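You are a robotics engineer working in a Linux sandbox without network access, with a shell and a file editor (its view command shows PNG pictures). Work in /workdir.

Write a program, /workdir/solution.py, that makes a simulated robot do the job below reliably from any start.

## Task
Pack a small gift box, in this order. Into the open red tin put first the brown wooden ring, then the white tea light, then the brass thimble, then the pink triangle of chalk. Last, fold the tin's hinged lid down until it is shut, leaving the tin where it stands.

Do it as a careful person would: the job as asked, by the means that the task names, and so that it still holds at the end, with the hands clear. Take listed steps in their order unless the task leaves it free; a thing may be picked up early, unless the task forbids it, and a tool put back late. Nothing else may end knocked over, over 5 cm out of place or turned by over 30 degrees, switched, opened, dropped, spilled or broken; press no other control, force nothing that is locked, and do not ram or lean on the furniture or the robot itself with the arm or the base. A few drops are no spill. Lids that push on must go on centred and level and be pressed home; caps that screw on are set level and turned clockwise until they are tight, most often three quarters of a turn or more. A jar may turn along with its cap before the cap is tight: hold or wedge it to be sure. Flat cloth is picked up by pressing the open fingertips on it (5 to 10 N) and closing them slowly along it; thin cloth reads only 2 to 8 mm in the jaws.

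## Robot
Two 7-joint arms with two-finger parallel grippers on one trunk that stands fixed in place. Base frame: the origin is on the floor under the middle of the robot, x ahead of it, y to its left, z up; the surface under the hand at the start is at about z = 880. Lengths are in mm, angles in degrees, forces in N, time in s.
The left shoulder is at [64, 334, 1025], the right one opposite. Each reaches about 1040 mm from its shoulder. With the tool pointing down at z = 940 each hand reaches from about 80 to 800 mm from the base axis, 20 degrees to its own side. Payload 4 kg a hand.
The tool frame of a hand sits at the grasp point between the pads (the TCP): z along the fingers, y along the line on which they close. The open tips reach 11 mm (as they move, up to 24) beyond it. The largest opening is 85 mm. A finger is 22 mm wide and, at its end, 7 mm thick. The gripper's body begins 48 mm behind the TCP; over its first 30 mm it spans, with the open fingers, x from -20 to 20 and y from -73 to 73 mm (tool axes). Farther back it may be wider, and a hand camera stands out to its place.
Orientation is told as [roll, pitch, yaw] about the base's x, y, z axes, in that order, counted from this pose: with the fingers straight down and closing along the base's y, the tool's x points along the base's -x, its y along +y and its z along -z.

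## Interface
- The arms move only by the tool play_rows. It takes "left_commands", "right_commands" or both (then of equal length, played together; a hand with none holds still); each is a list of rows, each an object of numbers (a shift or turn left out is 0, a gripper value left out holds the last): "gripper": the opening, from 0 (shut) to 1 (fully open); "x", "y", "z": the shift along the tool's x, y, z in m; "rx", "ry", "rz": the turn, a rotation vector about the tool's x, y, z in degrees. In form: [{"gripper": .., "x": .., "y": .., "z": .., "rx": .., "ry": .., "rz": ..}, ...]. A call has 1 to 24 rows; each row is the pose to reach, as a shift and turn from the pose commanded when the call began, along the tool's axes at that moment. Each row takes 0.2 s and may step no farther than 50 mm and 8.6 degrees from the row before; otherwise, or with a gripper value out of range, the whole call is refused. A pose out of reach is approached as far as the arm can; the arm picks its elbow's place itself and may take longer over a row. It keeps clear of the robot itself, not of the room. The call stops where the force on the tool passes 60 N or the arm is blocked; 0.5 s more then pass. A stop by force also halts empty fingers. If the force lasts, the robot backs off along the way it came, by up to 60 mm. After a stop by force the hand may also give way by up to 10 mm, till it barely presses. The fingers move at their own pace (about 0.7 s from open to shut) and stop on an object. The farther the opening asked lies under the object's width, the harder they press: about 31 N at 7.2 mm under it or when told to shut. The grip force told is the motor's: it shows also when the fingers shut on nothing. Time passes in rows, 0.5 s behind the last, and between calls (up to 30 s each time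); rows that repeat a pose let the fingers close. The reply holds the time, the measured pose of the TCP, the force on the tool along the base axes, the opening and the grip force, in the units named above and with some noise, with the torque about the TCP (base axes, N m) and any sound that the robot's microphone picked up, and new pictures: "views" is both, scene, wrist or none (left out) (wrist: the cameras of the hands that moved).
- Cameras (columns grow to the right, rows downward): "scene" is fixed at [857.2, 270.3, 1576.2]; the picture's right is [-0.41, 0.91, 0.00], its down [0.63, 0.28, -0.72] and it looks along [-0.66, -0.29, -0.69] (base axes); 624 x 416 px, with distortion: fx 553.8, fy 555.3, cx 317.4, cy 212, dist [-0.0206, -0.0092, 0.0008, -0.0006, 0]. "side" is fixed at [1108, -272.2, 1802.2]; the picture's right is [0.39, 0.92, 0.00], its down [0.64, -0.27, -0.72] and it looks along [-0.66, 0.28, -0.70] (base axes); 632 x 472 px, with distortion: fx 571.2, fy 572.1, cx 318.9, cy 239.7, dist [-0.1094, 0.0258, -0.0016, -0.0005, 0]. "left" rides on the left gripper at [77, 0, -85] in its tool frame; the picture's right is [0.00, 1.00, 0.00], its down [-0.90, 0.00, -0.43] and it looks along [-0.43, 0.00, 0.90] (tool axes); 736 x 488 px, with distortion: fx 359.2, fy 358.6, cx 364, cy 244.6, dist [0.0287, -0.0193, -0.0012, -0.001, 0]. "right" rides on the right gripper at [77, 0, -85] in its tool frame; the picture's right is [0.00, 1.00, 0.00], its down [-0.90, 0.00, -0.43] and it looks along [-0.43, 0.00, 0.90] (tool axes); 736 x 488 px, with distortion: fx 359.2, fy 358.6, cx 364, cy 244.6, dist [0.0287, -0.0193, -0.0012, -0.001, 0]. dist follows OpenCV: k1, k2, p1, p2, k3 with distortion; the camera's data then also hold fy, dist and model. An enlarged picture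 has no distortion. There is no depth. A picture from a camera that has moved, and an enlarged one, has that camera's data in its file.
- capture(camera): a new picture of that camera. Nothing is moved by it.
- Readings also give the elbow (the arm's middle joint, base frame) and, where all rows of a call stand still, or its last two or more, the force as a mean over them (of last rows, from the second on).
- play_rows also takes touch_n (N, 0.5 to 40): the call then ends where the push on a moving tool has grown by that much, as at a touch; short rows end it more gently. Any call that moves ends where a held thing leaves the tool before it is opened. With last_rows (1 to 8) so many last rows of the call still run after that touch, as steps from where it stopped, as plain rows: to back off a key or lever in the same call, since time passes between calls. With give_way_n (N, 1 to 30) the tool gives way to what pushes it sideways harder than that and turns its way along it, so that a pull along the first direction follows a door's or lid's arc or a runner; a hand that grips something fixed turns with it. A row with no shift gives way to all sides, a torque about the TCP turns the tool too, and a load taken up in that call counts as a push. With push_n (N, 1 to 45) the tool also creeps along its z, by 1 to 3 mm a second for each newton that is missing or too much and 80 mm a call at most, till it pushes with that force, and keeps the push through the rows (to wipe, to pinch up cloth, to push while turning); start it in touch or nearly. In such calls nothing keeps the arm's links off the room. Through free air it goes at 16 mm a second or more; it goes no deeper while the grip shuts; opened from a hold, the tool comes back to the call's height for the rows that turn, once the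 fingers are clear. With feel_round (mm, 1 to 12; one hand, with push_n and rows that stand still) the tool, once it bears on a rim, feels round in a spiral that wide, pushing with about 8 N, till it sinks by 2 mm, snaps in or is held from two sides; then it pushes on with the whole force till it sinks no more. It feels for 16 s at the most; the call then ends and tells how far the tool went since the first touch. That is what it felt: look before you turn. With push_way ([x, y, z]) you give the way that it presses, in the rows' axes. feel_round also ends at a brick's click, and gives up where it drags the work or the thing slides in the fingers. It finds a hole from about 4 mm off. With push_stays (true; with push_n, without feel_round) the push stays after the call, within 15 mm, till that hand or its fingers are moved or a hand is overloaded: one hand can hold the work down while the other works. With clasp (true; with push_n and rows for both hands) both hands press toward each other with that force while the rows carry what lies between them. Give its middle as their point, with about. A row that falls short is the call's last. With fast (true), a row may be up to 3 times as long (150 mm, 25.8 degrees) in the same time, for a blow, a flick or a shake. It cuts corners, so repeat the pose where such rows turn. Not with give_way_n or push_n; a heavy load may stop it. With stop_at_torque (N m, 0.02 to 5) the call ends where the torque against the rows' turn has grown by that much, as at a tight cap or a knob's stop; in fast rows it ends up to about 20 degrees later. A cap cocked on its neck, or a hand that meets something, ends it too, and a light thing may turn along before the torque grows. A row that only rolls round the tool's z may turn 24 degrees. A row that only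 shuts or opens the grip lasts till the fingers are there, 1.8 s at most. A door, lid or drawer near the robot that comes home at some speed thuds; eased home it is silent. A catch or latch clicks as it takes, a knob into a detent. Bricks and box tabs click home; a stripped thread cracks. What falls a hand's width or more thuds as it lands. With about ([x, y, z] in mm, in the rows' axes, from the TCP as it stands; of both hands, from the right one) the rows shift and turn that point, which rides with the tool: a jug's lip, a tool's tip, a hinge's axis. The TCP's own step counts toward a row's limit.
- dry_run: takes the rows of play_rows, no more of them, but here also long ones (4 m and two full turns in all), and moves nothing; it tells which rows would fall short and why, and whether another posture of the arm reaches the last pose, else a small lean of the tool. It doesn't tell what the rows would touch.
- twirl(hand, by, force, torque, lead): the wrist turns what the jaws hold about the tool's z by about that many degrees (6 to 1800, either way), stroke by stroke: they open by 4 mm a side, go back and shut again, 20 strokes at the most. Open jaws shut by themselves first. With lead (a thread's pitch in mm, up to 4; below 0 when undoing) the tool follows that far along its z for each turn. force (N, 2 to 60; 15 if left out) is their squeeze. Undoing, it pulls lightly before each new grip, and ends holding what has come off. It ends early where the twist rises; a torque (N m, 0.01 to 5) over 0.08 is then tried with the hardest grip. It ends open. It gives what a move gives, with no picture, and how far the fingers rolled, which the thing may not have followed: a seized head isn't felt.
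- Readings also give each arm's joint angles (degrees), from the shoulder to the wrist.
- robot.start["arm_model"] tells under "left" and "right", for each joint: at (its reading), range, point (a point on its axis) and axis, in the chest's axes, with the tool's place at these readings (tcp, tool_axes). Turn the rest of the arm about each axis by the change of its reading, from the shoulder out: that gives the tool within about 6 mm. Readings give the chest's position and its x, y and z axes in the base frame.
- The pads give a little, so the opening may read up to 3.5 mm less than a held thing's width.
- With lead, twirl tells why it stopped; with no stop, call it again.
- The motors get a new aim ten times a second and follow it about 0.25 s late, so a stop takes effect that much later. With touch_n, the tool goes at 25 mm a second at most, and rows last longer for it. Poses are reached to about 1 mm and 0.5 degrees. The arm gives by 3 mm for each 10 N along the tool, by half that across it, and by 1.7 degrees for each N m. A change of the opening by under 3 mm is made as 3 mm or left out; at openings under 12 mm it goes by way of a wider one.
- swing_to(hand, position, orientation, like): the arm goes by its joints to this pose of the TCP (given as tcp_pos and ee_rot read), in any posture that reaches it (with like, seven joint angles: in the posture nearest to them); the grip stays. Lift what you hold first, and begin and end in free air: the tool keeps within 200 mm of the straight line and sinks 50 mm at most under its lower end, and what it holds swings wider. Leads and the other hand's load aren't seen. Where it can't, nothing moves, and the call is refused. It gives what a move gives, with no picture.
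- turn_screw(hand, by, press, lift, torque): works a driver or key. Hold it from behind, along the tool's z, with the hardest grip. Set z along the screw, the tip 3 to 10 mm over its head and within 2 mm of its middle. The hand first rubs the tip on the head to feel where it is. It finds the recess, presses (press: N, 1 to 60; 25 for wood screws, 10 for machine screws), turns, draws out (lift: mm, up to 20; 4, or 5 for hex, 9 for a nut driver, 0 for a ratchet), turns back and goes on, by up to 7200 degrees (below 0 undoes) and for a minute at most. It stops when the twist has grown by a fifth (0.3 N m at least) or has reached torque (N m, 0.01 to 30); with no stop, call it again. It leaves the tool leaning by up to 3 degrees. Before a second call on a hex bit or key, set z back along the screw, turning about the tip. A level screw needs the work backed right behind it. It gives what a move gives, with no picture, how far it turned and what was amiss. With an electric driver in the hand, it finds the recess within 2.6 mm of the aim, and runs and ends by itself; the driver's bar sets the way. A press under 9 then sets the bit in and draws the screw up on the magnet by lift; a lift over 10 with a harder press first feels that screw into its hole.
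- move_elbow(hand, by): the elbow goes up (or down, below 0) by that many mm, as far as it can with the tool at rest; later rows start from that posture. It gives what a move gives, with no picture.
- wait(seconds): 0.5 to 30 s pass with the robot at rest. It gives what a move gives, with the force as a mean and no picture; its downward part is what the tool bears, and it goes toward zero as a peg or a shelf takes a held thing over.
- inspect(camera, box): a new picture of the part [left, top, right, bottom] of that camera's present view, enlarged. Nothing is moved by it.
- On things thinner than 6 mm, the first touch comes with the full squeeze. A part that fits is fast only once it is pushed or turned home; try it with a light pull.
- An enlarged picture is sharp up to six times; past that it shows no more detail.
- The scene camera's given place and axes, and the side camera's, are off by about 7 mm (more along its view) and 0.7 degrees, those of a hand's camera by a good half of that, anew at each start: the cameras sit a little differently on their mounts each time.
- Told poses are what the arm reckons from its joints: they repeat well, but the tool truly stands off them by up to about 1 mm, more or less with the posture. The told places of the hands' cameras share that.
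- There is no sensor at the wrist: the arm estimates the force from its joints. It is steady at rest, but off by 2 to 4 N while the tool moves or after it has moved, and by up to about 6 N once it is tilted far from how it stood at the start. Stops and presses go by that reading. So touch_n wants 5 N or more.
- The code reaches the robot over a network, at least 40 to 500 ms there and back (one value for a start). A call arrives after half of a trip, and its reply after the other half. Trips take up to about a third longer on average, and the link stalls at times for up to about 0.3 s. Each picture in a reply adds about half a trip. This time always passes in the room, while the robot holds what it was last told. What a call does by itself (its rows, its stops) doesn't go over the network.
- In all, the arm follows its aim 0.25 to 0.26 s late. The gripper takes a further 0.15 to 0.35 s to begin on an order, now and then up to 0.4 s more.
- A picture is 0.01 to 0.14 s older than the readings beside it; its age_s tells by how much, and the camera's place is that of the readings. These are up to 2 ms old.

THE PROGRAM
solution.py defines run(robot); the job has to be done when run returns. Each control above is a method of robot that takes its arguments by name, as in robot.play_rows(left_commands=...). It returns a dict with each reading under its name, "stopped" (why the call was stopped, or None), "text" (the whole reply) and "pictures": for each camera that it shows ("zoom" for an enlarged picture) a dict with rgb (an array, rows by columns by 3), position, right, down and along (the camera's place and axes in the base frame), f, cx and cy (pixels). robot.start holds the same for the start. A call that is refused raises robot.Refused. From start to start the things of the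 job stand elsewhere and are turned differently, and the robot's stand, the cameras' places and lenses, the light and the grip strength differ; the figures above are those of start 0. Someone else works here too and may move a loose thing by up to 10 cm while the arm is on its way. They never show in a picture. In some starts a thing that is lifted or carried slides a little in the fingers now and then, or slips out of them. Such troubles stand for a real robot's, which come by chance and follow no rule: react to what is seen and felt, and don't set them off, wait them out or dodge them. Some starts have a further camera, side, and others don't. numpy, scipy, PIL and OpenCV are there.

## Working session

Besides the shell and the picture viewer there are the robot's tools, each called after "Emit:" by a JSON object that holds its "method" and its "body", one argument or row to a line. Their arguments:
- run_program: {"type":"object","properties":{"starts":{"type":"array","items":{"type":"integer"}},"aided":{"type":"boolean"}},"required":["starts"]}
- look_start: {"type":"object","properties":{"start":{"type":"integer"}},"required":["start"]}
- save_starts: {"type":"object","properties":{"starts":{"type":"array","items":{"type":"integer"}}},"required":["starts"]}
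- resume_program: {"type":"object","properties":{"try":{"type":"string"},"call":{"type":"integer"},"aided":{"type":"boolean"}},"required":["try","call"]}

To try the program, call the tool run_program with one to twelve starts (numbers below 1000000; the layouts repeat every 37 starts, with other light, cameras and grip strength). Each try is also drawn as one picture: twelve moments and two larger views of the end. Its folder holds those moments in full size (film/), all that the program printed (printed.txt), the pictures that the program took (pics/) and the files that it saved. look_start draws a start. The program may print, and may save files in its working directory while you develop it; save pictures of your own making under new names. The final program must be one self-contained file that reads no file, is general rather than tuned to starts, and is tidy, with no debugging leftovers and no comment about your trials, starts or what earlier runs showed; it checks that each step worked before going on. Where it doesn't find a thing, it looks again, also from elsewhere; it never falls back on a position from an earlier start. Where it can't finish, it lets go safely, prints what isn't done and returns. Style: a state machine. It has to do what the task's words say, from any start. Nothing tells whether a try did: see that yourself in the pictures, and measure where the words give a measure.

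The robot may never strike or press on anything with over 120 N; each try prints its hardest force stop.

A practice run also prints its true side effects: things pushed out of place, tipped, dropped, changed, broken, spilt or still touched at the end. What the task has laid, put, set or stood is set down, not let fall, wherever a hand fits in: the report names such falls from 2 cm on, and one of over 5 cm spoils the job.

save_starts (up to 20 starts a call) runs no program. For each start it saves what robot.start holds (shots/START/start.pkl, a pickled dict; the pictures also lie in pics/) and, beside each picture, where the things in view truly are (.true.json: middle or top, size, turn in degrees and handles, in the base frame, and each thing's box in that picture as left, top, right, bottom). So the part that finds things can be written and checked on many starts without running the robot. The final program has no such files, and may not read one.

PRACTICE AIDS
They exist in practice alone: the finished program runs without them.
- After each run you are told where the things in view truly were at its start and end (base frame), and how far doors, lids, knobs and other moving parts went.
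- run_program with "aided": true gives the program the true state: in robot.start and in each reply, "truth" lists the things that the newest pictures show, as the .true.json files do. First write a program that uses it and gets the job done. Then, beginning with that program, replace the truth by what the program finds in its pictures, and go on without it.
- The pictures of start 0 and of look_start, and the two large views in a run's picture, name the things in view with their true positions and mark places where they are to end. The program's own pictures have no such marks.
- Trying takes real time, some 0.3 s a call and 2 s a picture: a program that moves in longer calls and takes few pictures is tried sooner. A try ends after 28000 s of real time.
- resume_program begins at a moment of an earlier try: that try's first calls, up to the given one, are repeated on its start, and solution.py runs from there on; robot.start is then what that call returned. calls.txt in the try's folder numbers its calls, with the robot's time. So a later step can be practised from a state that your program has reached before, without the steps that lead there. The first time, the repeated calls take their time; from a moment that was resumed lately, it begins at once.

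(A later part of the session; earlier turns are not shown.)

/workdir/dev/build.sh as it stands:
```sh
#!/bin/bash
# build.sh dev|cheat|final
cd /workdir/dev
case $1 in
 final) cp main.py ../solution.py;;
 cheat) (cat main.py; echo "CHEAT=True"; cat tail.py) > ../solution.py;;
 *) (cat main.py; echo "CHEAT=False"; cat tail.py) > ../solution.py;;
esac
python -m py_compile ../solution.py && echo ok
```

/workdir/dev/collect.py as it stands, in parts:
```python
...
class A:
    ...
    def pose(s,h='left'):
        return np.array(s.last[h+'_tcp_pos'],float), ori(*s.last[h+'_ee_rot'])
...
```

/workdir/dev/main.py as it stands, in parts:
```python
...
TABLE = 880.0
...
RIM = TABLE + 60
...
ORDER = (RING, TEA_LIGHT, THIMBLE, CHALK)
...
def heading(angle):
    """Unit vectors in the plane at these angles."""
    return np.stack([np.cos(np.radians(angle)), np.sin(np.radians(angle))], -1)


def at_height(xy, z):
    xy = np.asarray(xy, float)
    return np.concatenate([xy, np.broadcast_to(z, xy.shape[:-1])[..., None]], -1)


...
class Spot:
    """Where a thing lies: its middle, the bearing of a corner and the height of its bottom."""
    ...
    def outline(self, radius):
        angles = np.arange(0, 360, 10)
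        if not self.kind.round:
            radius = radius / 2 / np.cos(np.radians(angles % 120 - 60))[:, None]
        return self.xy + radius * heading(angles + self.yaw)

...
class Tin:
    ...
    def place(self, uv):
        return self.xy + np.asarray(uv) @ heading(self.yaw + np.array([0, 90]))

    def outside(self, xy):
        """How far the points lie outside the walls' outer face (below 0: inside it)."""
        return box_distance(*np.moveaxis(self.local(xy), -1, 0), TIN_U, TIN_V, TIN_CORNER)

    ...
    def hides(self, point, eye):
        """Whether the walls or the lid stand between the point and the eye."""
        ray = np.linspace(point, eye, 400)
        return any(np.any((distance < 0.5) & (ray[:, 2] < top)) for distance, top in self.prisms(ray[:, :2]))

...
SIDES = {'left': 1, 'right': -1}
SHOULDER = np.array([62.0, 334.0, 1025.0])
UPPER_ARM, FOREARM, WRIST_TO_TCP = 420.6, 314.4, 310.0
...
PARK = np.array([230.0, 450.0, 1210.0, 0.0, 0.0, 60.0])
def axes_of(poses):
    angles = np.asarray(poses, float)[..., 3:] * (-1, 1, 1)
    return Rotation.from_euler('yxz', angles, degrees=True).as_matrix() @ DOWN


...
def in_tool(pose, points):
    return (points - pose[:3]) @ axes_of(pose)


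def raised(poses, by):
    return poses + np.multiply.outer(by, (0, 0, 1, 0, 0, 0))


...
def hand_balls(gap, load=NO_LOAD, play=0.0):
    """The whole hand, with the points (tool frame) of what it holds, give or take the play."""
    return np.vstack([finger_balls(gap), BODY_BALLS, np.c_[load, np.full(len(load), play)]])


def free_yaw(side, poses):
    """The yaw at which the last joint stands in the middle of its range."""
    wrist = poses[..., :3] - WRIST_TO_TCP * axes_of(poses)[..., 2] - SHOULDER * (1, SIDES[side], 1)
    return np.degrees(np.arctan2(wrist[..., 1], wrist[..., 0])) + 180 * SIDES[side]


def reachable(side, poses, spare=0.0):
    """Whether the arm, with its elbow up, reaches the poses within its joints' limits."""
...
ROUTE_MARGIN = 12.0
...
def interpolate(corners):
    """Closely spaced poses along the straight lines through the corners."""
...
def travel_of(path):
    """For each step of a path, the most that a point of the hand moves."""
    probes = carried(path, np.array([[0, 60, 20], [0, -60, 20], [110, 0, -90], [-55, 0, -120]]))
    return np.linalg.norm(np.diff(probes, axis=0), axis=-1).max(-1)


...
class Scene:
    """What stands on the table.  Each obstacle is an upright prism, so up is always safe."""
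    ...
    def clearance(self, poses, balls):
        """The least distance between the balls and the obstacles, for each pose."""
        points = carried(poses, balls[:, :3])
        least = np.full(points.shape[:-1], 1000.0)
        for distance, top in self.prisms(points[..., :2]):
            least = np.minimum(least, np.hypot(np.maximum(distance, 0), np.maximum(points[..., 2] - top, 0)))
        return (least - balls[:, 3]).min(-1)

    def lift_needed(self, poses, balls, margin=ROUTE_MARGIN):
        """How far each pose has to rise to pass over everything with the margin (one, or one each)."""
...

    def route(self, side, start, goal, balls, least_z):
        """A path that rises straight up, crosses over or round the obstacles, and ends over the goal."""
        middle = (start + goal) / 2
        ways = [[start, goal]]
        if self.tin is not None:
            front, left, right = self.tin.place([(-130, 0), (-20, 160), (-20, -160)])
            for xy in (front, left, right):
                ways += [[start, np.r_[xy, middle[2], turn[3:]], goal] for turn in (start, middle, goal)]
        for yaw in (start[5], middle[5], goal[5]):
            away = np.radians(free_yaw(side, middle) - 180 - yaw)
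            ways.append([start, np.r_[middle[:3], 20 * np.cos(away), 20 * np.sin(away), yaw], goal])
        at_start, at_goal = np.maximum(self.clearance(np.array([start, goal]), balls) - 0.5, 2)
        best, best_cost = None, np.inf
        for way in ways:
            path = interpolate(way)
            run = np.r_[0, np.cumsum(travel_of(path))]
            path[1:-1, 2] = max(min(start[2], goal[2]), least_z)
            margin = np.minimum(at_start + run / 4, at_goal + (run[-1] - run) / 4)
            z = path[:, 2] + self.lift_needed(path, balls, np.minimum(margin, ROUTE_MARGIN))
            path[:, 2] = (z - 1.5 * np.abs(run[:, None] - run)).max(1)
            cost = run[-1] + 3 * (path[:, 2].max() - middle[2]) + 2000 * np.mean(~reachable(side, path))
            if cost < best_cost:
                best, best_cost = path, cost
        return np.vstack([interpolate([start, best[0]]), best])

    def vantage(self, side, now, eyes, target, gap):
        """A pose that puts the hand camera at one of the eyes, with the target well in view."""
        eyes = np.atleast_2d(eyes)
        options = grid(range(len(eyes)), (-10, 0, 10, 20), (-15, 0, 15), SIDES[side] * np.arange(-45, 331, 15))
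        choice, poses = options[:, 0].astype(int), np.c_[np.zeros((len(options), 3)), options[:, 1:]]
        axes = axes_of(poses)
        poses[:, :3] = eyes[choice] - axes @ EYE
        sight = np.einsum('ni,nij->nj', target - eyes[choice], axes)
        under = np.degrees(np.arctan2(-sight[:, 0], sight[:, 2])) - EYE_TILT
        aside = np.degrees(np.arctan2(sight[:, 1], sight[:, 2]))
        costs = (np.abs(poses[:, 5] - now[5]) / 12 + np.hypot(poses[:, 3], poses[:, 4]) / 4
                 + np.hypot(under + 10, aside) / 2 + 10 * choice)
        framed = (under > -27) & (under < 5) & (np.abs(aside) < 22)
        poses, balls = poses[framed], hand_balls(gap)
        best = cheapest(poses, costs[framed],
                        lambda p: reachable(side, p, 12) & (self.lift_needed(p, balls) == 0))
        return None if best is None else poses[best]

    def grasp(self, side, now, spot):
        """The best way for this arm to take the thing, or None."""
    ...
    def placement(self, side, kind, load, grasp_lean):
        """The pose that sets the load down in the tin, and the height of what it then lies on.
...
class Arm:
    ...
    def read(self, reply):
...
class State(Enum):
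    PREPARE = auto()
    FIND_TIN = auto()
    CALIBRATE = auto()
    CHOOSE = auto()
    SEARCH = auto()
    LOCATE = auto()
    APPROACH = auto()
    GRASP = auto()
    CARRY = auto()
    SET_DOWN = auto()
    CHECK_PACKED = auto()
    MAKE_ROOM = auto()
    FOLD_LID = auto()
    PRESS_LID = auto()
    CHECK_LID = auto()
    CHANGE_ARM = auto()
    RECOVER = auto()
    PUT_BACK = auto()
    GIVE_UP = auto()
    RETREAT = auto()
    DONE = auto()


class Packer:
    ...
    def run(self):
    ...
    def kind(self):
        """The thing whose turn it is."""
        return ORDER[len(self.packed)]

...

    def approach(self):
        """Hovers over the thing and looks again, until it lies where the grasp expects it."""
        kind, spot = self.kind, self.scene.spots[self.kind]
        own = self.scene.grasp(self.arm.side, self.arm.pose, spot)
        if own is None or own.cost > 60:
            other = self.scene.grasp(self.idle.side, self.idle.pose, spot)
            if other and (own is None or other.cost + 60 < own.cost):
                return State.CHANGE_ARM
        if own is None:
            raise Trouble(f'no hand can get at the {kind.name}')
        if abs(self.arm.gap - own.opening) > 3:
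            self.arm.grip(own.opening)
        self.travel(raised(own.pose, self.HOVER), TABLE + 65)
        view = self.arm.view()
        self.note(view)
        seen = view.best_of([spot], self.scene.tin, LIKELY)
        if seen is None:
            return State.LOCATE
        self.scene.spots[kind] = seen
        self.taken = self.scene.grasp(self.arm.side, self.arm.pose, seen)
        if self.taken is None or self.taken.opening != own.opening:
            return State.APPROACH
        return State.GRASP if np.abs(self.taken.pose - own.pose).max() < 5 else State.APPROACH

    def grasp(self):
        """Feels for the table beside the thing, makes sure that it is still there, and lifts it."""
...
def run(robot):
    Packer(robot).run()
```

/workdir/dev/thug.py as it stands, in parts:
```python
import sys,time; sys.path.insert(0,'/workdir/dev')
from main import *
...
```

```bash
cd /workdir/dev; python - <<'EOF'
s=open('main.py').read()
def rep(a,b,n=1):
    global s
    assert s.count(a)==n,(a,s.count(a))
    s=s.replace(a,b)
rep('''            cost = run[-1] + 3 * (path[:, 2].max() - middle[2]) + 2000 * np.mean(~reachable(side, path))
            if cost < best_cost:
''','''            beyond = ~reachable(side, path)
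            cost = run[-1] + 3 * (path[:, 2].max() - middle[2]) + 2000 * (beyond.any() + beyond.mean())
            if cost < best_cost:
''')
open('main.py','w').write(s)
EOF
cat > troute.py <<'EOF'
import sys,time; sys.path.insert(0,'/workdir/dev')
from main import *
np.set_printoptions(precision=0,suppress=True,linewidth=200)
rng=np.random.default_rng(int(sys.argv[1])); N=int(sys.argv[2]); near=len(sys.argv)>3
bad=Counter(); T=[]
def span(side,p):
    w=p[:,:3]-WRIST_TO_TCP*axes_of(p)[...,2]-SHOULDER*(1,SIDES[side],1); return np.linalg.norm(w,axis=1).max().round()
for i in range(N):
    tin=Tin(rng.choice([450,500,550]),rng.choice([0,-50,-100]),0,92); kind=ORDER[rng.integers(4)]
    while True:
        uv=np.array([rng.uniform(-235,190),rng.uniform(-170,250)]); xy=tin.place(uv); d=tin.outside(xy)-kind.foot
        if (3<d<45 if near else 15<d): break
    sp=Spot(kind,xy,rng.uniform(0,120)); sc=Scene(tin,{kind:sp})
    side='left'; now=np.array([*xy,1075,0,0,90.])
    own=sc.grasp('left',now,sp)
    if own is None or own.cost>60:
        other=sc.grasp('right',PARK*(1,-1,1,1,1,-1),sp)
        if other and (own is None or other.cost+60<own.cost): own,side=other,'right'; bad['right']+=1
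    tag=f'{kind.name[-6:]} tin {tin.xy} uv {uv} d {d:.0f} {side}'
    if own is None: print('NOGRASP',tag); bad['grasp']+=1; continue
    eyes=at_height(xy+np.vstack([r*heading(np.arange(0,360,45)) for r in (55,130)]),TABLE+280)
    eyes=sorted(eyes,key=lambda e:(tin.hides(at_height(xy,881),e),np.linalg.norm(e[:2]-xy)>100))
    v=sc.vantage(side,np.array([tin.x,tin.y,1012,0,0,100.*SIDES[side]]),eyes,sp.crown,50)
    if v is None: print('NOVIEW',tag); bad['view']+=1; continue
    t0=time.time(); p=sc.route(side,v,raised(own.pose,40),hand_balls(own.opening),TABLE+65); T.append(time.time()-t0)
    if not reachable(side,p).all(): print('APPROACH',tag,own.pose,span(side,p)); bad['approach']+=1
    load=in_tool(own.pose,at_height(np.vstack([sp.outline(kind.foot),sp.outline(kind.foot/2)[::3]]),sp.base))
    del sc.spots[kind]
    try: t,l=sc.placement(side,kind,load,own.pose[3])
    except Trouble: print('NOPLACE',tag,own.pose); bad['place']+=1; continue
    t0=time.time(); p=sc.route(side,raised(own.pose,30),raised(t,RIM+12-l),hand_balls(kind.width,load,6),0); T.append(time.time()-t0)
    if not reachable(side,p).all(): print('CARRY',tag,own.pose,span(side,p)); bad['carry']+=1
print(dict(bad),'of',N,'route time',np.mean(T),np.max(T))
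EOF
python troute.py 1 200 & python troute.py 2 150 near > /tmp/o2; wait; cat /tmp/o2
```

```text
CARRY  light tin [ 550 -100] uv [117.   2.] d 53 right [ 671. -105.  908.   20.    0. -240.] 746.0
CARRY  chalk tin [450   0] uv [100. -43.] d 29 left [557. -47. 905.  12.   0. 204.] 738.0
CARRY  light tin [ 550 -100] uv [ 92. -81.] d 33 right [ 647. -182.  907.   14.    0. -190.] 751.0
APPROACH  light tin [550   0] uv [188. -68.] d 125 left [735. -59. 908.  26.   0. 290.] 760.0
CARRY  light tin [550   0] uv [188. -68.] d 125 left [735. -59. 908.  26.   0. 290.] 727.0
CARRY n ring tin [ 550 -100] uv [88. 81.] d 25 left [639. -14. 906.  14.   0. 260.] 732.0
CARRY n ring tin [ 450 -100] uv [123.  -6.] d 54 left [ 573. -106.  904.    0.    0.  140.] 737.0
NOGRASP  chalk tin [550   0] uv [ 87. -19.] d 16 left
CARRY himble tin [500   0] uv [ 98. -64.] d 44 left [604. -53. 910.  32.   0. 240.] 755.0
APPROACH  light tin [ 550 -100] uv [94. 52.] d 30 left [647. -38. 908.  26.   0. 250.] 736.0
CARRY  light tin [ 550 -100] uv [94. 52.] d 30 left [647. -38. 908.  26.   0. 250.] 801.0
CARRY  light tin [550 -50] uv [137.   6.] d 73 left [687. -36. 908.  20.   0. 270.] 734.0
CARRY himble tin [550 -50] uv [176.  22.] d 121 left [723. -20. 910.  20.   0. 290.] 751.0
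CARRY  light tin [500 -50] uv [ 96. -53.] d 32 right [ 601. -102.  907.   14.    0. -170.] 733.0
APPROACH himble tin [500   0] uv [140. -83.] d 89 left [633. -87. 910.  20.   0.  30.] 724.0
APPROACH himble tin [ 550 -100] uv [100.  41.] d 46 left [654. -47. 910.  32.   0. 250.] 728.0
CARRY himble tin [ 550 -100] uv [100.  41.] d 46 left [654. -47. 910.  32.   0. 250.] 811.0
CARRY  light tin [550 -50] uv [184.  -6.] d 120 left [731. -47. 908.  26.   0. 290.] 795.0
APPROACH  chalk tin [ 550 -100] uv [101.  -8.] d 30 right [ 651. -117.  906.   18.    0. -227.] 724.0
CARRY  chalk tin [ 550 -100] uv [101.  -8.] d 30 right [ 651. -117.  906.   18.    0. -227.] 740.0
APPROACH  light tin [550 -50] uv [  99. -147.] d 83 left [ 640. -194.  908.   26.    0.  -20.] 730.0
{'right': 15, 'carry': 14, 'approach': 6, 'grasp': 1} of 200 route time 0.038667435622095465 0.07879376411437988
CARRY  light tin [ 550 -100] uv [ 95. -36.] d 31 right [ 649. -139.  907.   14.    0. -210.] 748.0
CARRY  light tin [500   0] uv [106. -16.] d 42 left [611. -12. 907.  14.   0. 220.] 756.0
CARRY himble tin [550   0] uv [78. 94.] d 39 left [634.  99. 910.  20.   0. 220.] 727.0
CARRY himble tin [ 500 -100] uv [82. 16.] d 28 right [ 590.  -86.  910.   20.    0. -190.] 755.0
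APPROACH himble tin [ 450 -100] uv [ 87. -52.] d 33 left [ 545. -142.  910.   32.    0.  230.] 731.0
CARRY himble tin [ 450 -100] uv [ 87. -52.] d 33 left [ 545. -142.  910.   32.    0.  230.] 746.0
NOGRASP himble tin [550 -50] uv [65. 51.] d 11 left
CARRY himble tin [550 -50] uv [74. 97.] d 38 left [629.  53. 910.  20.   0. 230.] 725.0
APPROACH  light tin [450 -50] uv [ 80. -28.] d 16 left [540. -72. 908.  20.   0. 210.] 744.0
CARRY  light tin [450 -50] uv [ 80. -28.] d 16 left [540. -72. 908.  20.   0. 210.] 756.0
CARRY n ring tin [ 450 -100] uv [105.   3.] d 36 left [559. -94. 906.  14.   0. 220.] 756.0
APPROACH n ring tin [450 -50] uv [105. -80.] d 40 left [ 562. -121.  906.   32.    0.  230.] 723.0
CARRY n ring tin [450 -50] uv [105. -80.] d 40 left [ 562. -121.  906.   32.    0.  230.] 748.0
CARRY  light tin [ 500 -100] uv [78. 32.] d 14 right [ 586.  -69.  908.   20.    0. -190.] 759.0
APPROACH himble tin [500   0] uv [ 75. -25.] d 21 left [586. -16. 910.  26.   0. 220.] 746.0
CARRY himble tin [500   0] uv [ 75. -25.] d 21 left [586. -16. 910.  26.   0. 220.] 759.0
NOGRASP himble tin [550 -50] uv [74. 30.] d 20 left
APPROACH  light tin [450 -50] uv [ 75. -43.] d 11 right [ 534.  -93.  908.   26.    0. -180.] 725.0
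CARRY  light tin [450 -50] uv [ 75. -43.] d 11 right [ 534.  -93.  908.   26.    0. -180.] 730.0
APPROACH n ring tin [ 500 -100] uv [  53. -124.] d 38 left [ 542. -226.  906.   32.    0.   10.] 729.0
APPROACH himble tin [ 450 -100] uv [ 72. 101.] d 40 left [530.  -0. 910.  20.   0. 170.] 723.0
CARRY himble tin [ 450 -100] uv [ 72. 101.] d 40 left [530.  -0. 910.  20.   0. 170.] 726.0
CARRY  light tin [550   0] uv [ 95. -50.] d 31 right [ 649.  -54.  907.   14.    0. -230.] 752.0
CARRY himble tin [500   0] uv [94. -6.] d 39 left [600.  -0. 910.  20.   0. 220.] 754.0
CARRY n ring tin [450 -50] uv [107. -30.] d 39 left [561. -76. 906.  14.   0. 220.] 737.0
APPROACH himble tin [500   0] uv [79. 13.] d 24 left [587.  19. 910.  26.   0. 220.] 728.0
CARRY himble tin [500   0] uv [79. 13.] d 24 left [587.  19. 910.  26.   0. 220.] 748.0
CARRY n ring tin [ 450 -100] uv [94. 62.] d 26 left [549. -38. 906.  14.   0. 180.] 753.0
APPROACH  light tin [450   0] uv [72. 10.] d 8 left [532.  11. 908.  26.   0. 190.] 735.0
CARRY  light tin [450   0] uv [72. 10.] d 8 left [532.  11. 908.  26.   0. 190.] 755.0
APPROACH n ring tin [ 500 -100] uv [  36. -122.] d 33 left [ 526. -226.  906.   32.    0.   20.] 726.0
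CARRY  light tin [ 450 -100] uv [105.  53.] d 41 left [560. -45. 907.  14.   0. 200.] 728.0
NOGRASP himble tin [550 -50] uv [58. 17.] d 3 left
APPROACH n ring tin [ 550 -100] uv [111. -32.] d 42 right [ 663. -130.  905.    7.    0. -140.] 734.0
CARRY n ring tin [ 550 -100] uv [111. -32.] d 42 right [ 663. -130.  905.    7.    0. -140.] 740.0
CARRY  light tin [ 550 -100] uv [ 59. 114.] d 34 left [613.  17. 907.  14.   0. 220.] 734.0
CARRY  chalk tin [450   0] uv [100. -28.] d 29 left [555. -22. 905.  12.   0. 171.] 745.0
CARRY n ring tin [450   0] uv [93. 15.] d 24 left [550.  15. 906.  20.   0. 180.] 757.0
APPROACH himble tin [500 -50] uv [ 69. -40.] d 15 right [ 581.  -90.  910.   20.    0. -180.] 740.0
CARRY himble tin [500 -50] uv [ 69. -40.] d 15 right [ 581.  -90.  910.   20.    0. -180.] 751.0
CARRY  chalk tin [ 450 -100] uv [86. 54.] d 15 left [545. -49. 906.  18.   0. 206.] 744.0
{'right': 21, 'carry': 26, 'approach': 12, 'grasp': 3} of 150 route time 0.03942453780141818 0.07440996170043945
```

```bash
cd /workdir/dev; python - <<'EOF'
s=open('main.py').read()
a=s.index('    def route(self, side, start, goal, balls, least_z):')
b=s.index('    def vantage(')
new='''    def detours(self, side, start, goal):
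        """Lists of poses by way of which a route may go: first a few simple ones, then ever new ones."""
        middle = (start + goal) / 2

        def via(xy, turn, tucked=False):
            away = np.radians(free_yaw(side, np.r_[xy, middle[2], 0, 0, 0]) - 180 - turn[5])
            tilt = 20 * np.array([np.cos(away), np.sin(away)]) if tucked else turn[3:5]     # spares reach
            return np.r_[xy, middle[2], tilt, turn[5]]

        turns = (start, middle, goal)
        round_tin = self.tin.place([(-130, 0), (-20, 160), (-20, -160)]) if self.tin else ()
        yield ([[]] + [[via(middle[:2], turn, True)] for turn in turns]
               + [[via(xy, turn)] for xy in round_tin for turn in turns])
        chance = np.random.default_rng(0)
        for _ in range(6):
            yield [[via(end[:2] + chance.uniform(-1, 1, 2) * (120, 240), end + share * (middle - end), tucked)
                    for end, share, tucked in zip((start, goal), chance.random(2) ** 2, chance.random(2) < 0.5)]
                   for _ in range(100)]

    def route(self, side, start, goal, balls, least_z):
        """A path that rises straight up, crosses over or round the obstacles, and ends over the goal."""
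        at_start, at_goal = np.maximum(self.clearance(np.array([start, goal]), balls) - 0.5, 2)

        def rated(vias):
            path = interpolate([start, *vias, goal])
            run = np.r_[0, np.cumsum(travel_of(path))]
            path[1:-1, 2] = max(min(start[2], goal[2]), least_z)
            margin = np.minimum(at_start + run / 4, at_goal + (run[-1] - run) / 4)
            z = path[:, 2] + self.lift_needed(path, balls, np.minimum(margin, ROUTE_MARGIN))
            path[:, 2] = (z - 1.5 * np.abs(run[:, None] - run)).max(1)
            return np.sum(~reachable(side, path)), run[-1] + 3 * path[:, 2].max(), path

        best = np.inf, np.inf, None
        for ways in self.detours(side, start, goal):
            best = min(best, *map(rated, ways), key=lambda rating: rating[:2])
            if best[0] == 0:
                break
        return np.vstack([interpolate([start, best[2][0]]), best[2]])

'''
s=s[:a]+new+s[b:]
open('main.py','w').write(s)
EOF
python troute.py 1 200 & python troute.py 2 150 near > /tmp/o2; wait; cat /tmp/o2
```

```text
NOGRASP  chalk tin [550   0] uv [ 87. -19.] d 16 left
{'right': 15, 'grasp': 1} of 200 route time 0.06797125830722214 0.67726731300354
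NOGRASP himble tin [550 -50] uv [65. 51.] d 11 left
CARRY  light tin [450 -50] uv [ 80. -28.] d 16 left [540. -72. 908.  20.   0. 210.] 756.0
CARRY  light tin [ 500 -100] uv [78. 32.] d 14 right [ 586.  -69.  908.   20.    0. -190.] 759.0
NOGRASP himble tin [550 -50] uv [74. 30.] d 20 left
CARRY  light tin [450 -50] uv [ 75. -43.] d 11 right [ 534.  -93.  908.   26.    0. -180.] 730.0
CARRY  light tin [450   0] uv [72. 10.] d 8 left [532.  11. 908.  26.   0. 190.] 755.0
NOGRASP himble tin [550 -50] uv [58. 17.] d 3 left
CARRY himble tin [500 -50] uv [ 69. -40.] d 15 right [ 581.  -90.  910.   20.    0. -180.] 751.0
CARRY  chalk tin [ 450 -100] uv [86. 54.] d 15 left [545. -49. 906.  18.   0. 206.] 744.0
{'right': 21, 'grasp': 3, 'carry': 6} of 150 route time 0.15295525878465094 3.263700008392334
```

```bash
cd /workdir/dev; sed -i 's/chance.uniform(-1, 1, 2) \* (120, 240)/chance.uniform(-1, 1, 2) * (100, 220)/' main.py; ./build.sh dev
```

```text
ok
```

Emit:
{"method": "run_program", "body": {
  "starts": [38,75,83,59,69,65,67,52,53,43],
  "aided": true
}}

```text
start 38: the program ran to its end; ended at 104 s after 72 calls; force stops 0; side effects: none; picture: runs/021_start38/film.png
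truly, at the start (base frame, mm): cedar ring middle [237.0, -154.0, 885.0], turned -141.0 degrees; red hinged tin top [450.0, -50.0, 884.0], turned -90.0 degrees; tea light middle [552.0, -46.0, 887.0], turned 120.0 degrees; thimble middle [335.0, -153.0, 890.0], turned 105.0 degrees; tailors chalk middle [364.0, 39.0, 883.0], turned 157.0 degrees; red hinged tin lid middle [501.0, -50.0, 988.0], turned to 92.0 degrees (shut 0.0, open 105.0); red hinged tin middle [450.0, -50.0, 910.0], turned -90.0 degrees; striped tea towel middle [449.0, -360.0, 881.0], its own corners [[669.0, -496.0, 881.0], [641.0, -196.0, 881.0], [239.0, -230.0, 881.0], [268.0, -530.0, 881.0]], 100% lying open; folded hand towel middle [788.0, -327.0, 966.0], its own corners [[709.0, -438.0, 985.0], [685.0, -428.0, 978.0], [881.0, -431.0, 963.0], [863.0, -435.0, 971.0]], 19% lying open
truly, at the end (base frame, mm): cedar ring middle [434.0, -12.0, 889.0], turned 59.0 degrees; red hinged tin top [450.0, -50.0, 884.0], turned -90.0 degrees; tea light middle [552.0, -46.0, 887.0], turned 120.0 degrees; thimble middle [335.0, -153.0, 890.0], turned 105.0 degrees; tailors chalk middle [364.0, 39.0, 883.0], turned 157.0 degrees; red hinged tin lid middle [501.0, -50.0, 988.0], turned to 92.0 degrees (shut 0.0, open 105.0); ironing press plug middle [255.0, -610.0, 928.0], turned 90.0 degrees; striped tea towel middle [449.0, -360.0, 881.0], its own corners [[669.0, -496.0, 881.0], [641.0, -196.0, 881.0], [239.0, -230.0, 881.0], [268.0, -530.0, 881.0]], 100% lying open; red hinged tin middle [450.0, -50.0, 910.0], turned -90.0 degrees; ironing press cord middle [497.0, -600.0, 895.0]
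truly, parts that move: red hinged tin lid turns from 0 (shut) to 105 (open) degrees: 92 at the start, 92 to 92 on the way, 92 at the end
LOCATE: the left arm fell short
LOCATE: the left arm fell short
LOCATE: the left arm fell short
LOCATE: the left arm fell short
LOCATE: the left arm fell short
LOCATE: the left arm fell short
LOCATE: the left arm fell short
LOCATE: the left arm fell short
LOCATE: the left arm fell short
LOCATE: the left arm fell short
LOCATE: the left arm fell short
LOCATE: the left arm fell short
LOCATE: the left arm fell short
LOCATE: the left arm fell short
LOCATE: the left arm fell short
LOCATE: the left arm fell short
LOCATE: the left arm fell short
LOCATE: the left arm fell short
LOCATE: the left arm fell short
LOCATE: the left arm fell short
RETREAT: the left arm was stopped: stopped in row 2 (left hand): the arm was blocked (hand on the other arm); the commanded pose is now the measured one
Not done: the white tea light is not in the tin; the brass thimble is not in the tin; the pink chalk is not in the tin; the lid is not shut

start 75: the program ran to its end; ended at 144 s after 95 calls; force stops 0; side effects: none; picture: runs/021_start75/film.png
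truly, at the start (base frame, mm): cedar ring middle [237.0, -154.0, 885.0], turned -141.0 degrees; red hinged tin top [450.0, -50.0, 884.0], turned -90.0 degrees; tea light middle [552.0, -46.0, 887.0], turned 120.0 degrees; thimble middle [335.0, -153.0, 890.0], turned 105.0 degrees; tailors chalk middle [364.0, 39.0, 883.0], turned 157.0 degrees; red hinged tin lid middle [501.0, -50.0, 988.0], turned to 92.0 degrees (shut 0.0, open 105.0); striped tea towel middle [449.0, -360.0, 881.0], its own corners [[669.0, -496.0, 881.0], [641.0, -196.0, 881.0], [239.0, -230.0, 881.0], [268.0, -530.0, 881.0]], 100% lying open; red hinged tin middle [450.0, -50.0, 910.0], turned -90.0 degrees; folded hand towel middle [788.0, -327.0, 966.0], its own corners [[709.0, -438.0, 985.0], [685.0, -428.0, 978.0], [881.0, -431.0, 963.0], [863.0, -435.0, 971.0]], 19% lying open
truly, at the end (base frame, mm): cedar ring middle [433.0, -14.0, 889.0], turned 60.0 degrees; tea light middle [552.0, -46.0, 887.0], turned 120.0 degrees; thimble middle [335.0, -153.0, 890.0], turned 105.0 degrees; tailors chalk middle [364.0, 39.0, 883.0], turned 157.0 degrees; red hinged tin lid middle [501.0, -52.0, 988.0], turned to 92.0 degrees (shut 0.0, open 105.0); ironing press plug middle [255.0, -610.0, 928.0], turned 90.0 degrees; striped tea towel middle [449.0, -360.0, 881.0], its own corners [[669.0, -496.0, 881.0], [641.0, -196.0, 881.0], [239.0, -230.0, 881.0], [268.0, -530.0, 881.0]], 100% lying open; ironing press cord middle [497.0, -600.0, 895.0]
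truly, parts that move: red hinged tin lid turns from 0 (shut) to 105 (open) degrees: 92 at the start, 92 to 92 on the way, 92 at the end
GRASP: the thing slipped out of the fingers
LOCATE: the left arm fell short
LOCATE: the left arm fell short
LOCATE: the left arm fell short
LOCATE: the left arm fell short
LOCATE: the left arm fell short
LOCATE: the left arm fell short
LOCATE: the left arm fell short
LOCATE: the left arm fell short
LOCATE: the left arm fell short
LOCATE: the left arm fell short
LOCATE: the left arm fell short
LOCATE: the left arm fell short
LOCATE: the left arm fell short
LOCATE: the left arm fell short
LOCATE: the left arm fell short
LOCATE: the left arm fell short
LOCATE: the left arm fell short
LOCATE: the left arm fell short
LOCATE: the left arm fell short
LOCATE: the left arm fell short
Not done: the white tea light is not in the tin; the brass thimble is not in the tin; the pink chalk is not in the tin; the lid is not shut

start 83: the program ran to its end; ended at 294 s after 148 calls; force stops 0; side effects: none; picture: runs/021_start83/film.png
truly, at the start (base frame, mm): cedar ring middle [331.0, -32.0, 885.0], turned -59.0 degrees; red hinged tin top [500.0, -50.0, 884.0], turned -90.0 degrees; tea light middle [595.0, 17.0, 887.0], turned 30.0 degrees; thimble middle [450.0, 41.0, 890.0], turned -160.0 degrees; tailors chalk middle [371.0, 39.0, 883.0], turned -100.0 degrees; red hinged tin lid middle [551.0, -50.0, 988.0], turned to 92.0 degrees (shut 0.0, open 105.0); striped tea towel middle [499.0, -360.0, 881.0], its own corners [[719.0, -496.0, 881.0], [691.0, -196.0, 881.0], [289.0, -230.0, 881.0], [318.0, -530.0, 881.0]], 100% lying open; red hinged tin middle [500.0, -50.0, 910.0], turned -90.0 degrees; ironing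 press plug middle [305.0, -610.0, 928.0], turned 90.0 degrees
truly, at the end (base frame, mm): cedar ring middle [487.0, -11.0, 889.0], turned 160.0 degrees; red hinged tin top [500.0, -49.0, 884.0], turned -90.0 degrees; tea light middle [518.0, -70.0, 891.0], turned -165.0 degrees; thimble middle [528.0, -20.0, 894.0], turned -62.0 degrees; tailors chalk middle [491.0, -85.0, 887.0], turned -118.0 degrees; red hinged tin lid middle [499.0, -49.0, 943.0], turned to -0.0 degrees (shut 0.0, open 105.0); ironing press plug middle [305.0, -610.0, 928.0], turned 90.0 degrees; striped tea towel middle [499.0, -360.0, 881.0], its own corners [[719.0, -496.0, 881.0], [691.0, -196.0, 881.0], [289.0, -230.0, 881.0], [318.0, -530.0, 881.0]], 100% lying open
truly, parts that move: red hinged tin lid turns from 0 (shut) to 105 (open) degrees: 92 at the start, -0 to 92 on the way, -0 at the end
CARRY: the thing slipped out of the fingers
LOCATE: the left arm was stopped: stopped in row 1 (left hand): the held thing left the tool; the commanded pose is now the measured one
All four things are in the tin, and its lid is shut.

start 59: the program ran to its end; ended at 263 s after 137 calls; force stops 0; side effects: none; picture: runs/021_start59/film.png
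truly, at the start (base frame, mm): cedar ring middle [350.0, -55.0, 885.0], turned 37.0 degrees; red hinged tin top [450.0, 0.0, 884.0], turned -90.0 degrees; tea light middle [251.0, -83.0, 887.0], turned 43.0 degrees; thimble middle [328.0, 212.0, 890.0], turned -55.0 degrees; tailors chalk middle [506.0, 131.0, 883.0], turned 85.0 degrees; red hinged tin lid middle [501.0, 0.0, 988.0], turned to 92.0 degrees (shut 0.0, open 105.0); red hinged tin middle [450.0, 0.0, 910.0], turned -90.0 degrees; striped tea towel middle [449.0, -310.0, 881.0], its own corners [[669.0, -446.0, 881.0], [641.0, -146.0, 881.0], [239.0, -180.0, 881.0], [268.0, -480.0, 881.0]], 100% lying open
truly, at the end (base frame, mm): cedar ring middle [432.0, 34.0, 889.0], turned -115.0 degrees; red hinged tin top [450.0, 0.0, 884.0], turned -90.0 degrees; tea light middle [469.0, -19.0, 891.0], turned -45.0 degrees; thimble middle [479.0, 28.0, 894.0], turned 173.0 degrees; tailors chalk middle [443.0, -37.0, 887.0], turned -118.0 degrees; red hinged tin lid middle [449.0, 0.0, 943.0], turned to -0.0 degrees (shut 0.0, open 105.0); ironing press plug middle [255.0, -560.0, 928.0], turned 90.0 degrees; striped tea towel middle [449.0, -310.0, 881.0], its own corners [[669.0, -446.0, 881.0], [641.0, -146.0, 881.0], [239.0, -180.0, 881.0], [268.0, -480.0, 881.0]], 100% lying open; ironing press cord middle [497.0, -550.0, 895.0]
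truly, parts that move: red hinged tin lid turns from 0 (shut) to 105 (open) degrees: 92 at the start, -0 to 92 on the way, -0 at the end
All four things are in the tin, and its lid is shut.

start 69: the program ran to its end; ended at 255 s after 129 calls; force stops 0; side effects: none; picture: runs/021_start69/film.png
truly, at the start (base frame, mm): cedar ring middle [398.0, 124.0, 885.0], turned -119.0 degrees; red hinged tin top [500.0, 0.0, 884.0], turned -90.0 degrees; tea light middle [342.0, -3.0, 887.0], turned -147.0 degrees; thimble middle [341.0, 133.0, 890.0], turned -62.0 degrees; tailors chalk middle [597.0, 121.0, 883.0], turned 94.0 degrees; red hinged tin lid middle [551.0, 0.0, 988.0], turned to 92.0 degrees (shut 0.0, open 105.0); red hinged tin middle [500.0, 0.0, 910.0], turned -90.0 degrees; striped tea towel middle [499.0, -310.0, 881.0], its own corners [[719.0, -446.0, 881.0], [691.0, -146.0, 881.0], [289.0, -180.0, 881.0], [318.0, -480.0, 881.0]], 100% lying open
truly, at the end (base frame, mm): cedar ring middle [485.0, 35.0, 889.0], turned 110.0 degrees; tea light middle [518.0, -22.0, 891.0], turned 124.0 degrees; thimble middle [528.0, 27.0, 894.0], turned 176.0 degrees; tailors chalk middle [491.0, -37.0, 887.0], turned -118.0 degrees; red hinged tin lid middle [499.0, 0.0, 943.0], turned to -0.0 degrees (shut 0.0, open 105.0); ironing press plug middle [305.0, -560.0, 928.0], turned 90.0 degrees; striped tea towel middle [499.0, -310.0, 881.0], its own corners [[719.0, -446.0, 881.0], [691.0, -146.0, 881.0], [289.0, -180.0, 881.0], [318.0, -480.0, 881.0]], 100% lying open
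truly, parts that move: red hinged tin lid turns from 0 (shut) to 105 (open) degrees: 92 at the start, -0 to 92 on the way, -0 at the end
All four things are in the tin, and its lid is shut.

start 65: the program ran to its end; ended at 236 s after 130 calls; force stops 0; side effects: none; picture: runs/021_start65/film.png
truly, at the start (base frame, mm): cedar ring middle [264.0, -96.0, 885.0], turned 38.0 degrees; red hinged tin top [450.0, -50.0, 884.0], turned -90.0 degrees; tea light middle [412.0, 112.0, 887.0], turned 99.0 degrees; thimble middle [473.0, 45.0, 890.0], turned -119.0 degrees; tailors chalk middle [233.0, 79.0, 883.0], turned 110.0 degrees; red hinged tin lid middle [501.0, -50.0, 988.0], turned to 92.0 degrees (shut 0.0, open 105.0); red hinged tin middle [450.0, -50.0, 910.0], turned -90.0 degrees; striped tea towel middle [449.0, -360.0, 881.0], its own corners [[669.0, -496.0, 881.0], [641.0, -196.0, 881.0], [239.0, -230.0, 881.0], [268.0, -530.0, 881.0]], 100% lying open
truly, at the end (base frame, mm): cedar ring middle [433.0, -10.0, 889.0], turned -138.0 degrees; red hinged tin top [450.0, -48.0, 884.0], turned -90.0 degrees; tea light middle [469.0, -67.0, 891.0], turned 9.0 degrees; thimble middle [478.0, -20.0, 894.0], turned -12.0 degrees; tailors chalk middle [436.0, -75.0, 887.0], turned -1.0 degrees; red hinged tin lid middle [449.0, -48.0, 943.0], turned to -0.0 degrees (shut 0.0, open 105.0); ironing press plug middle [255.0, -610.0, 928.0], turned 90.0 degrees; striped tea towel middle [449.0, -360.0, 881.0], its own corners [[669.0, -496.0, 881.0], [641.0, -196.0, 881.0], [239.0, -230.0, 881.0], [268.0, -530.0, 881.0]], 100% lying open; ironing press cord middle [497.0, -600.0, 895.0]
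truly, parts that move: red hinged tin lid turns from 0 (shut) to 105 (open) degrees: 92 at the start, -0 to 92 on the way, -0 at the end
All four things are in the tin, and its lid is shut.

start 67: the program ran to its end; ended at 311 s after 150 calls; force stops 0; side effects: none; picture: runs/021_start67/film.png
truly, at the start (base frame, mm): cedar ring middle [394.0, -51.0, 885.0], turned 57.0 degrees; red hinged tin top [500.0, 0.0, 884.0], turned -90.0 degrees; tea light middle [400.0, 188.0, 887.0], turned 48.0 degrees; thimble middle [505.0, 115.0, 890.0], turned 61.0 degrees; tailors chalk middle [300.0, -58.0, 883.0], turned -24.0 degrees; red hinged tin lid middle [551.0, 0.0, 988.0], turned to 92.0 degrees (shut 0.0, open 105.0); red hinged tin middle [500.0, 0.0, 910.0], turned -90.0 degrees; striped tea towel middle [500.0, -310.0, 881.0], its own corners [[720.0, -446.0, 881.0], [691.0, -146.0, 881.0], [289.0, -180.0, 881.0], [318.0, -480.0, 881.0]], 100% lying open
truly, at the end (base frame, mm): cedar ring middle [485.0, 38.0, 889.0], turned -157.0 degrees; red hinged tin top [499.0, 3.0, 884.0], turned -90.0 degrees; tea light middle [515.0, -19.0, 891.0], turned -139.0 degrees; thimble middle [526.0, 30.0, 894.0], turned -159.0 degrees; tailors chalk middle [492.0, 20.0, 897.0], turned -118.0 degrees; red hinged tin lid middle [498.0, 3.0, 943.0], turned to -0.0 degrees (shut 0.0, open 105.0); ironing press plug middle [305.0, -560.0, 928.0], turned 90.0 degrees; striped tea towel middle [500.0, -310.0, 881.0], its own corners [[720.0, -446.0, 881.0], [691.0, -146.0, 881.0], [289.0, -180.0, 881.0], [318.0, -480.0, 881.0]], 100% lying open
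truly, parts that move: red hinged tin lid turns from 0 (shut) to 105 (open) degrees: 92 at the start, -0 to 92 on the way, -0 at the end
CARRY: the thing slipped out of the fingers
All four things are in the tin, and its lid is shut.

start 52: the program ran to its end; ended at 243 s after 126 calls; force stops 0; side effects: none; picture: runs/021_start52/film.png
truly, at the start (base frame, mm): cedar ring middle [283.0, 82.0, 885.0], turned 87.0 degrees; red hinged tin top [500.0, -50.0, 884.0], turned -90.0 degrees; tea light middle [342.0, 14.0, 887.0], turned -87.0 degrees; thimble middle [466.0, -144.0, 890.0], turned -4.0 degrees; tailors chalk middle [493.0, 117.0, 883.0], turned 3.0 degrees; red hinged tin lid middle [551.0, -50.0, 988.0], turned to 92.0 degrees (shut 0.0, open 105.0); red hinged tin middle [500.0, -50.0, 910.0], turned -90.0 degrees; striped tea towel middle [500.0, -360.0, 881.0], its own corners [[720.0, -496.0, 881.0], [691.0, -196.0, 881.0], [289.0, -230.0, 881.0], [318.0, -530.0, 881.0]], 100% lying open
truly, at the end (base frame, mm): cedar ring middle [487.0, -16.0, 889.0], turned -61.0 degrees; tea light middle [517.0, -70.0, 891.0], turned 141.0 degrees; thimble middle [528.0, -22.0, 894.0], turned -63.0 degrees; tailors chalk middle [483.0, -79.0, 887.0], turned 0.0 degrees; red hinged tin lid middle [499.0, -50.0, 943.0], turned to -0.0 degrees (shut 0.0, open 105.0); ironing press plug middle [305.0, -610.0, 928.0], turned 90.0 degrees; striped tea towel middle [500.0, -360.0, 881.0], its own corners [[720.0, -496.0, 881.0], [691.0, -196.0, 881.0], [289.0, -230.0, 881.0], [318.0, -530.0, 881.0]], 100% lying open
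truly, parts that move: red hinged tin lid turns from 0 (shut) to 105 (open) degrees: 92 at the start, -0 to 92 on the way, -0 at the end
All four things are in the tin, and its lid is shut.

start 53: the program ran to its end; ended at 259 s after 150 calls; force stops 0; side effects: none; picture: runs/021_start53/film.png
truly, at the start (base frame, mm): cedar ring middle [368.0, -214.0, 885.0], turned 3.0 degrees; red hinged tin top [500.0, -100.0, 884.0], turned -90.0 degrees; tea light middle [285.0, -153.0, 887.0], turned 33.0 degrees; thimble middle [429.0, -106.0, 890.0], turned -118.0 degrees; tailors chalk middle [313.0, -77.0, 883.0], turned -174.0 degrees; red hinged tin lid middle [551.0, -100.0, 988.0], turned to 92.0 degrees (shut 0.0, open 105.0); red hinged tin middle [500.0, -100.0, 910.0], turned -90.0 degrees; striped tea towel middle [500.0, -410.0, 881.0], its own corners [[720.0, -546.0, 881.0], [691.0, -246.0, 881.0], [289.0, -280.0, 881.0], [318.0, -580.0, 881.0]], 100% lying open
truly, at the end (base frame, mm): cedar ring middle [485.0, -61.0, 889.0], turned -83.0 degrees; tea light middle [517.0, -116.0, 891.0], turned -3.0 degrees; thimble middle [528.0, -67.0, 894.0], turned -129.0 degrees; tailors chalk middle [477.0, -132.0, 887.0], turned 119.0 degrees; red hinged tin lid middle [499.0, -96.0, 943.0], turned to -0.0 degrees (shut 0.0, open 105.0); ironing press plug middle [305.0, -660.0, 928.0], turned 90.0 degrees; striped tea towel middle [500.0, -410.0, 881.0], its own corners [[720.0, -546.0, 881.0], [691.0, -246.0, 881.0], [289.0, -280.0, 881.0], [318.0, -580.0, 881.0]], 100% lying open
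truly, parts that move: red hinged tin lid turns from 0 (shut) to 105 (open) degrees: 92 at the start, -0 to 92 on the way, -0 at the end
GRASP: the thing slipped out of the fingers
All four things are in the tin, and its lid is shut.

start 43: the program ran to its end; ended at 753 s after 435 calls; force stops 0; side effects: none; picture: runs/021_start43/film.png
truly, at the start (base frame, mm): cedar ring middle [340.0, 84.0, 885.0], turned -150.0 degrees; red hinged tin top [500.0, 0.0, 884.0], turned -90.0 degrees; tea light middle [300.0, 208.0, 887.0], turned -121.0 degrees; thimble middle [494.0, 193.0, 890.0], turned -165.0 degrees; tailors chalk middle [613.0, 223.0, 883.0], turned -31.0 degrees; red hinged tin lid middle [551.0, 0.0, 988.0], turned to 92.0 degrees (shut 0.0, open 105.0); red hinged tin middle [500.0, 0.0, 910.0], turned -90.0 degrees; striped tea towel middle [499.0, -310.0, 881.0], its own corners [[719.0, -446.0, 881.0], [691.0, -146.0, 881.0], [289.0, -180.0, 881.0], [318.0, -480.0, 881.0]], 100% lying open
truly, at the end (base frame, mm): cedar ring middle [483.0, 37.0, 889.0], turned 59.0 degrees; tea light middle [301.0, 210.0, 887.0], turned -125.0 degrees; thimble middle [494.0, 193.0, 890.0], turned -165.0 degrees; tailors chalk middle [613.0, 223.0, 883.0], turned -31.0 degrees; red hinged tin lid middle [551.0, 0.0, 988.0], turned to 92.0 degrees (shut 0.0, open 105.0); ironing press plug middle [305.0, -560.0, 928.0], turned 90.0 degrees; striped tea towel middle [499.0, -310.0, 881.0], its own corners [[719.0, -446.0, 881.0], [691.0, -146.0, 881.0], [289.0, -180.0, 881.0], [318.0, -480.0, 881.0]], 100% lying open
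truly, parts that move: red hinged tin lid turns from 0 (shut) to 105 (open) degrees: 92 at the start, 92 to 92 on the way, 92 at the end
CARRY: the left arm fell short
CARRY: the left arm fell short
CARRY: the left arm fell short
CARRY: the left arm fell short
CARRY: the left arm fell short
CARRY: the left arm fell short
CARRY: the left arm fell short
CARRY: the left arm fell short
CARRY: the left arm fell short
CARRY: the left arm fell short
CARRY: the left arm fell short
CARRY: the left arm fell short
CARRY: the left arm fell short
CARRY: the left arm fell short
CARRY: the left arm fell short
CARRY: the left arm fell short
CARRY: the left arm fell short
CARRY: the left arm fell short
CARRY: the left arm fell short
CARRY: the left arm fell short
Not done: the white tea light is not in the tin; the brass thimble is not in the tin; the pink chalk is not in the tin; the lid is not shut
```

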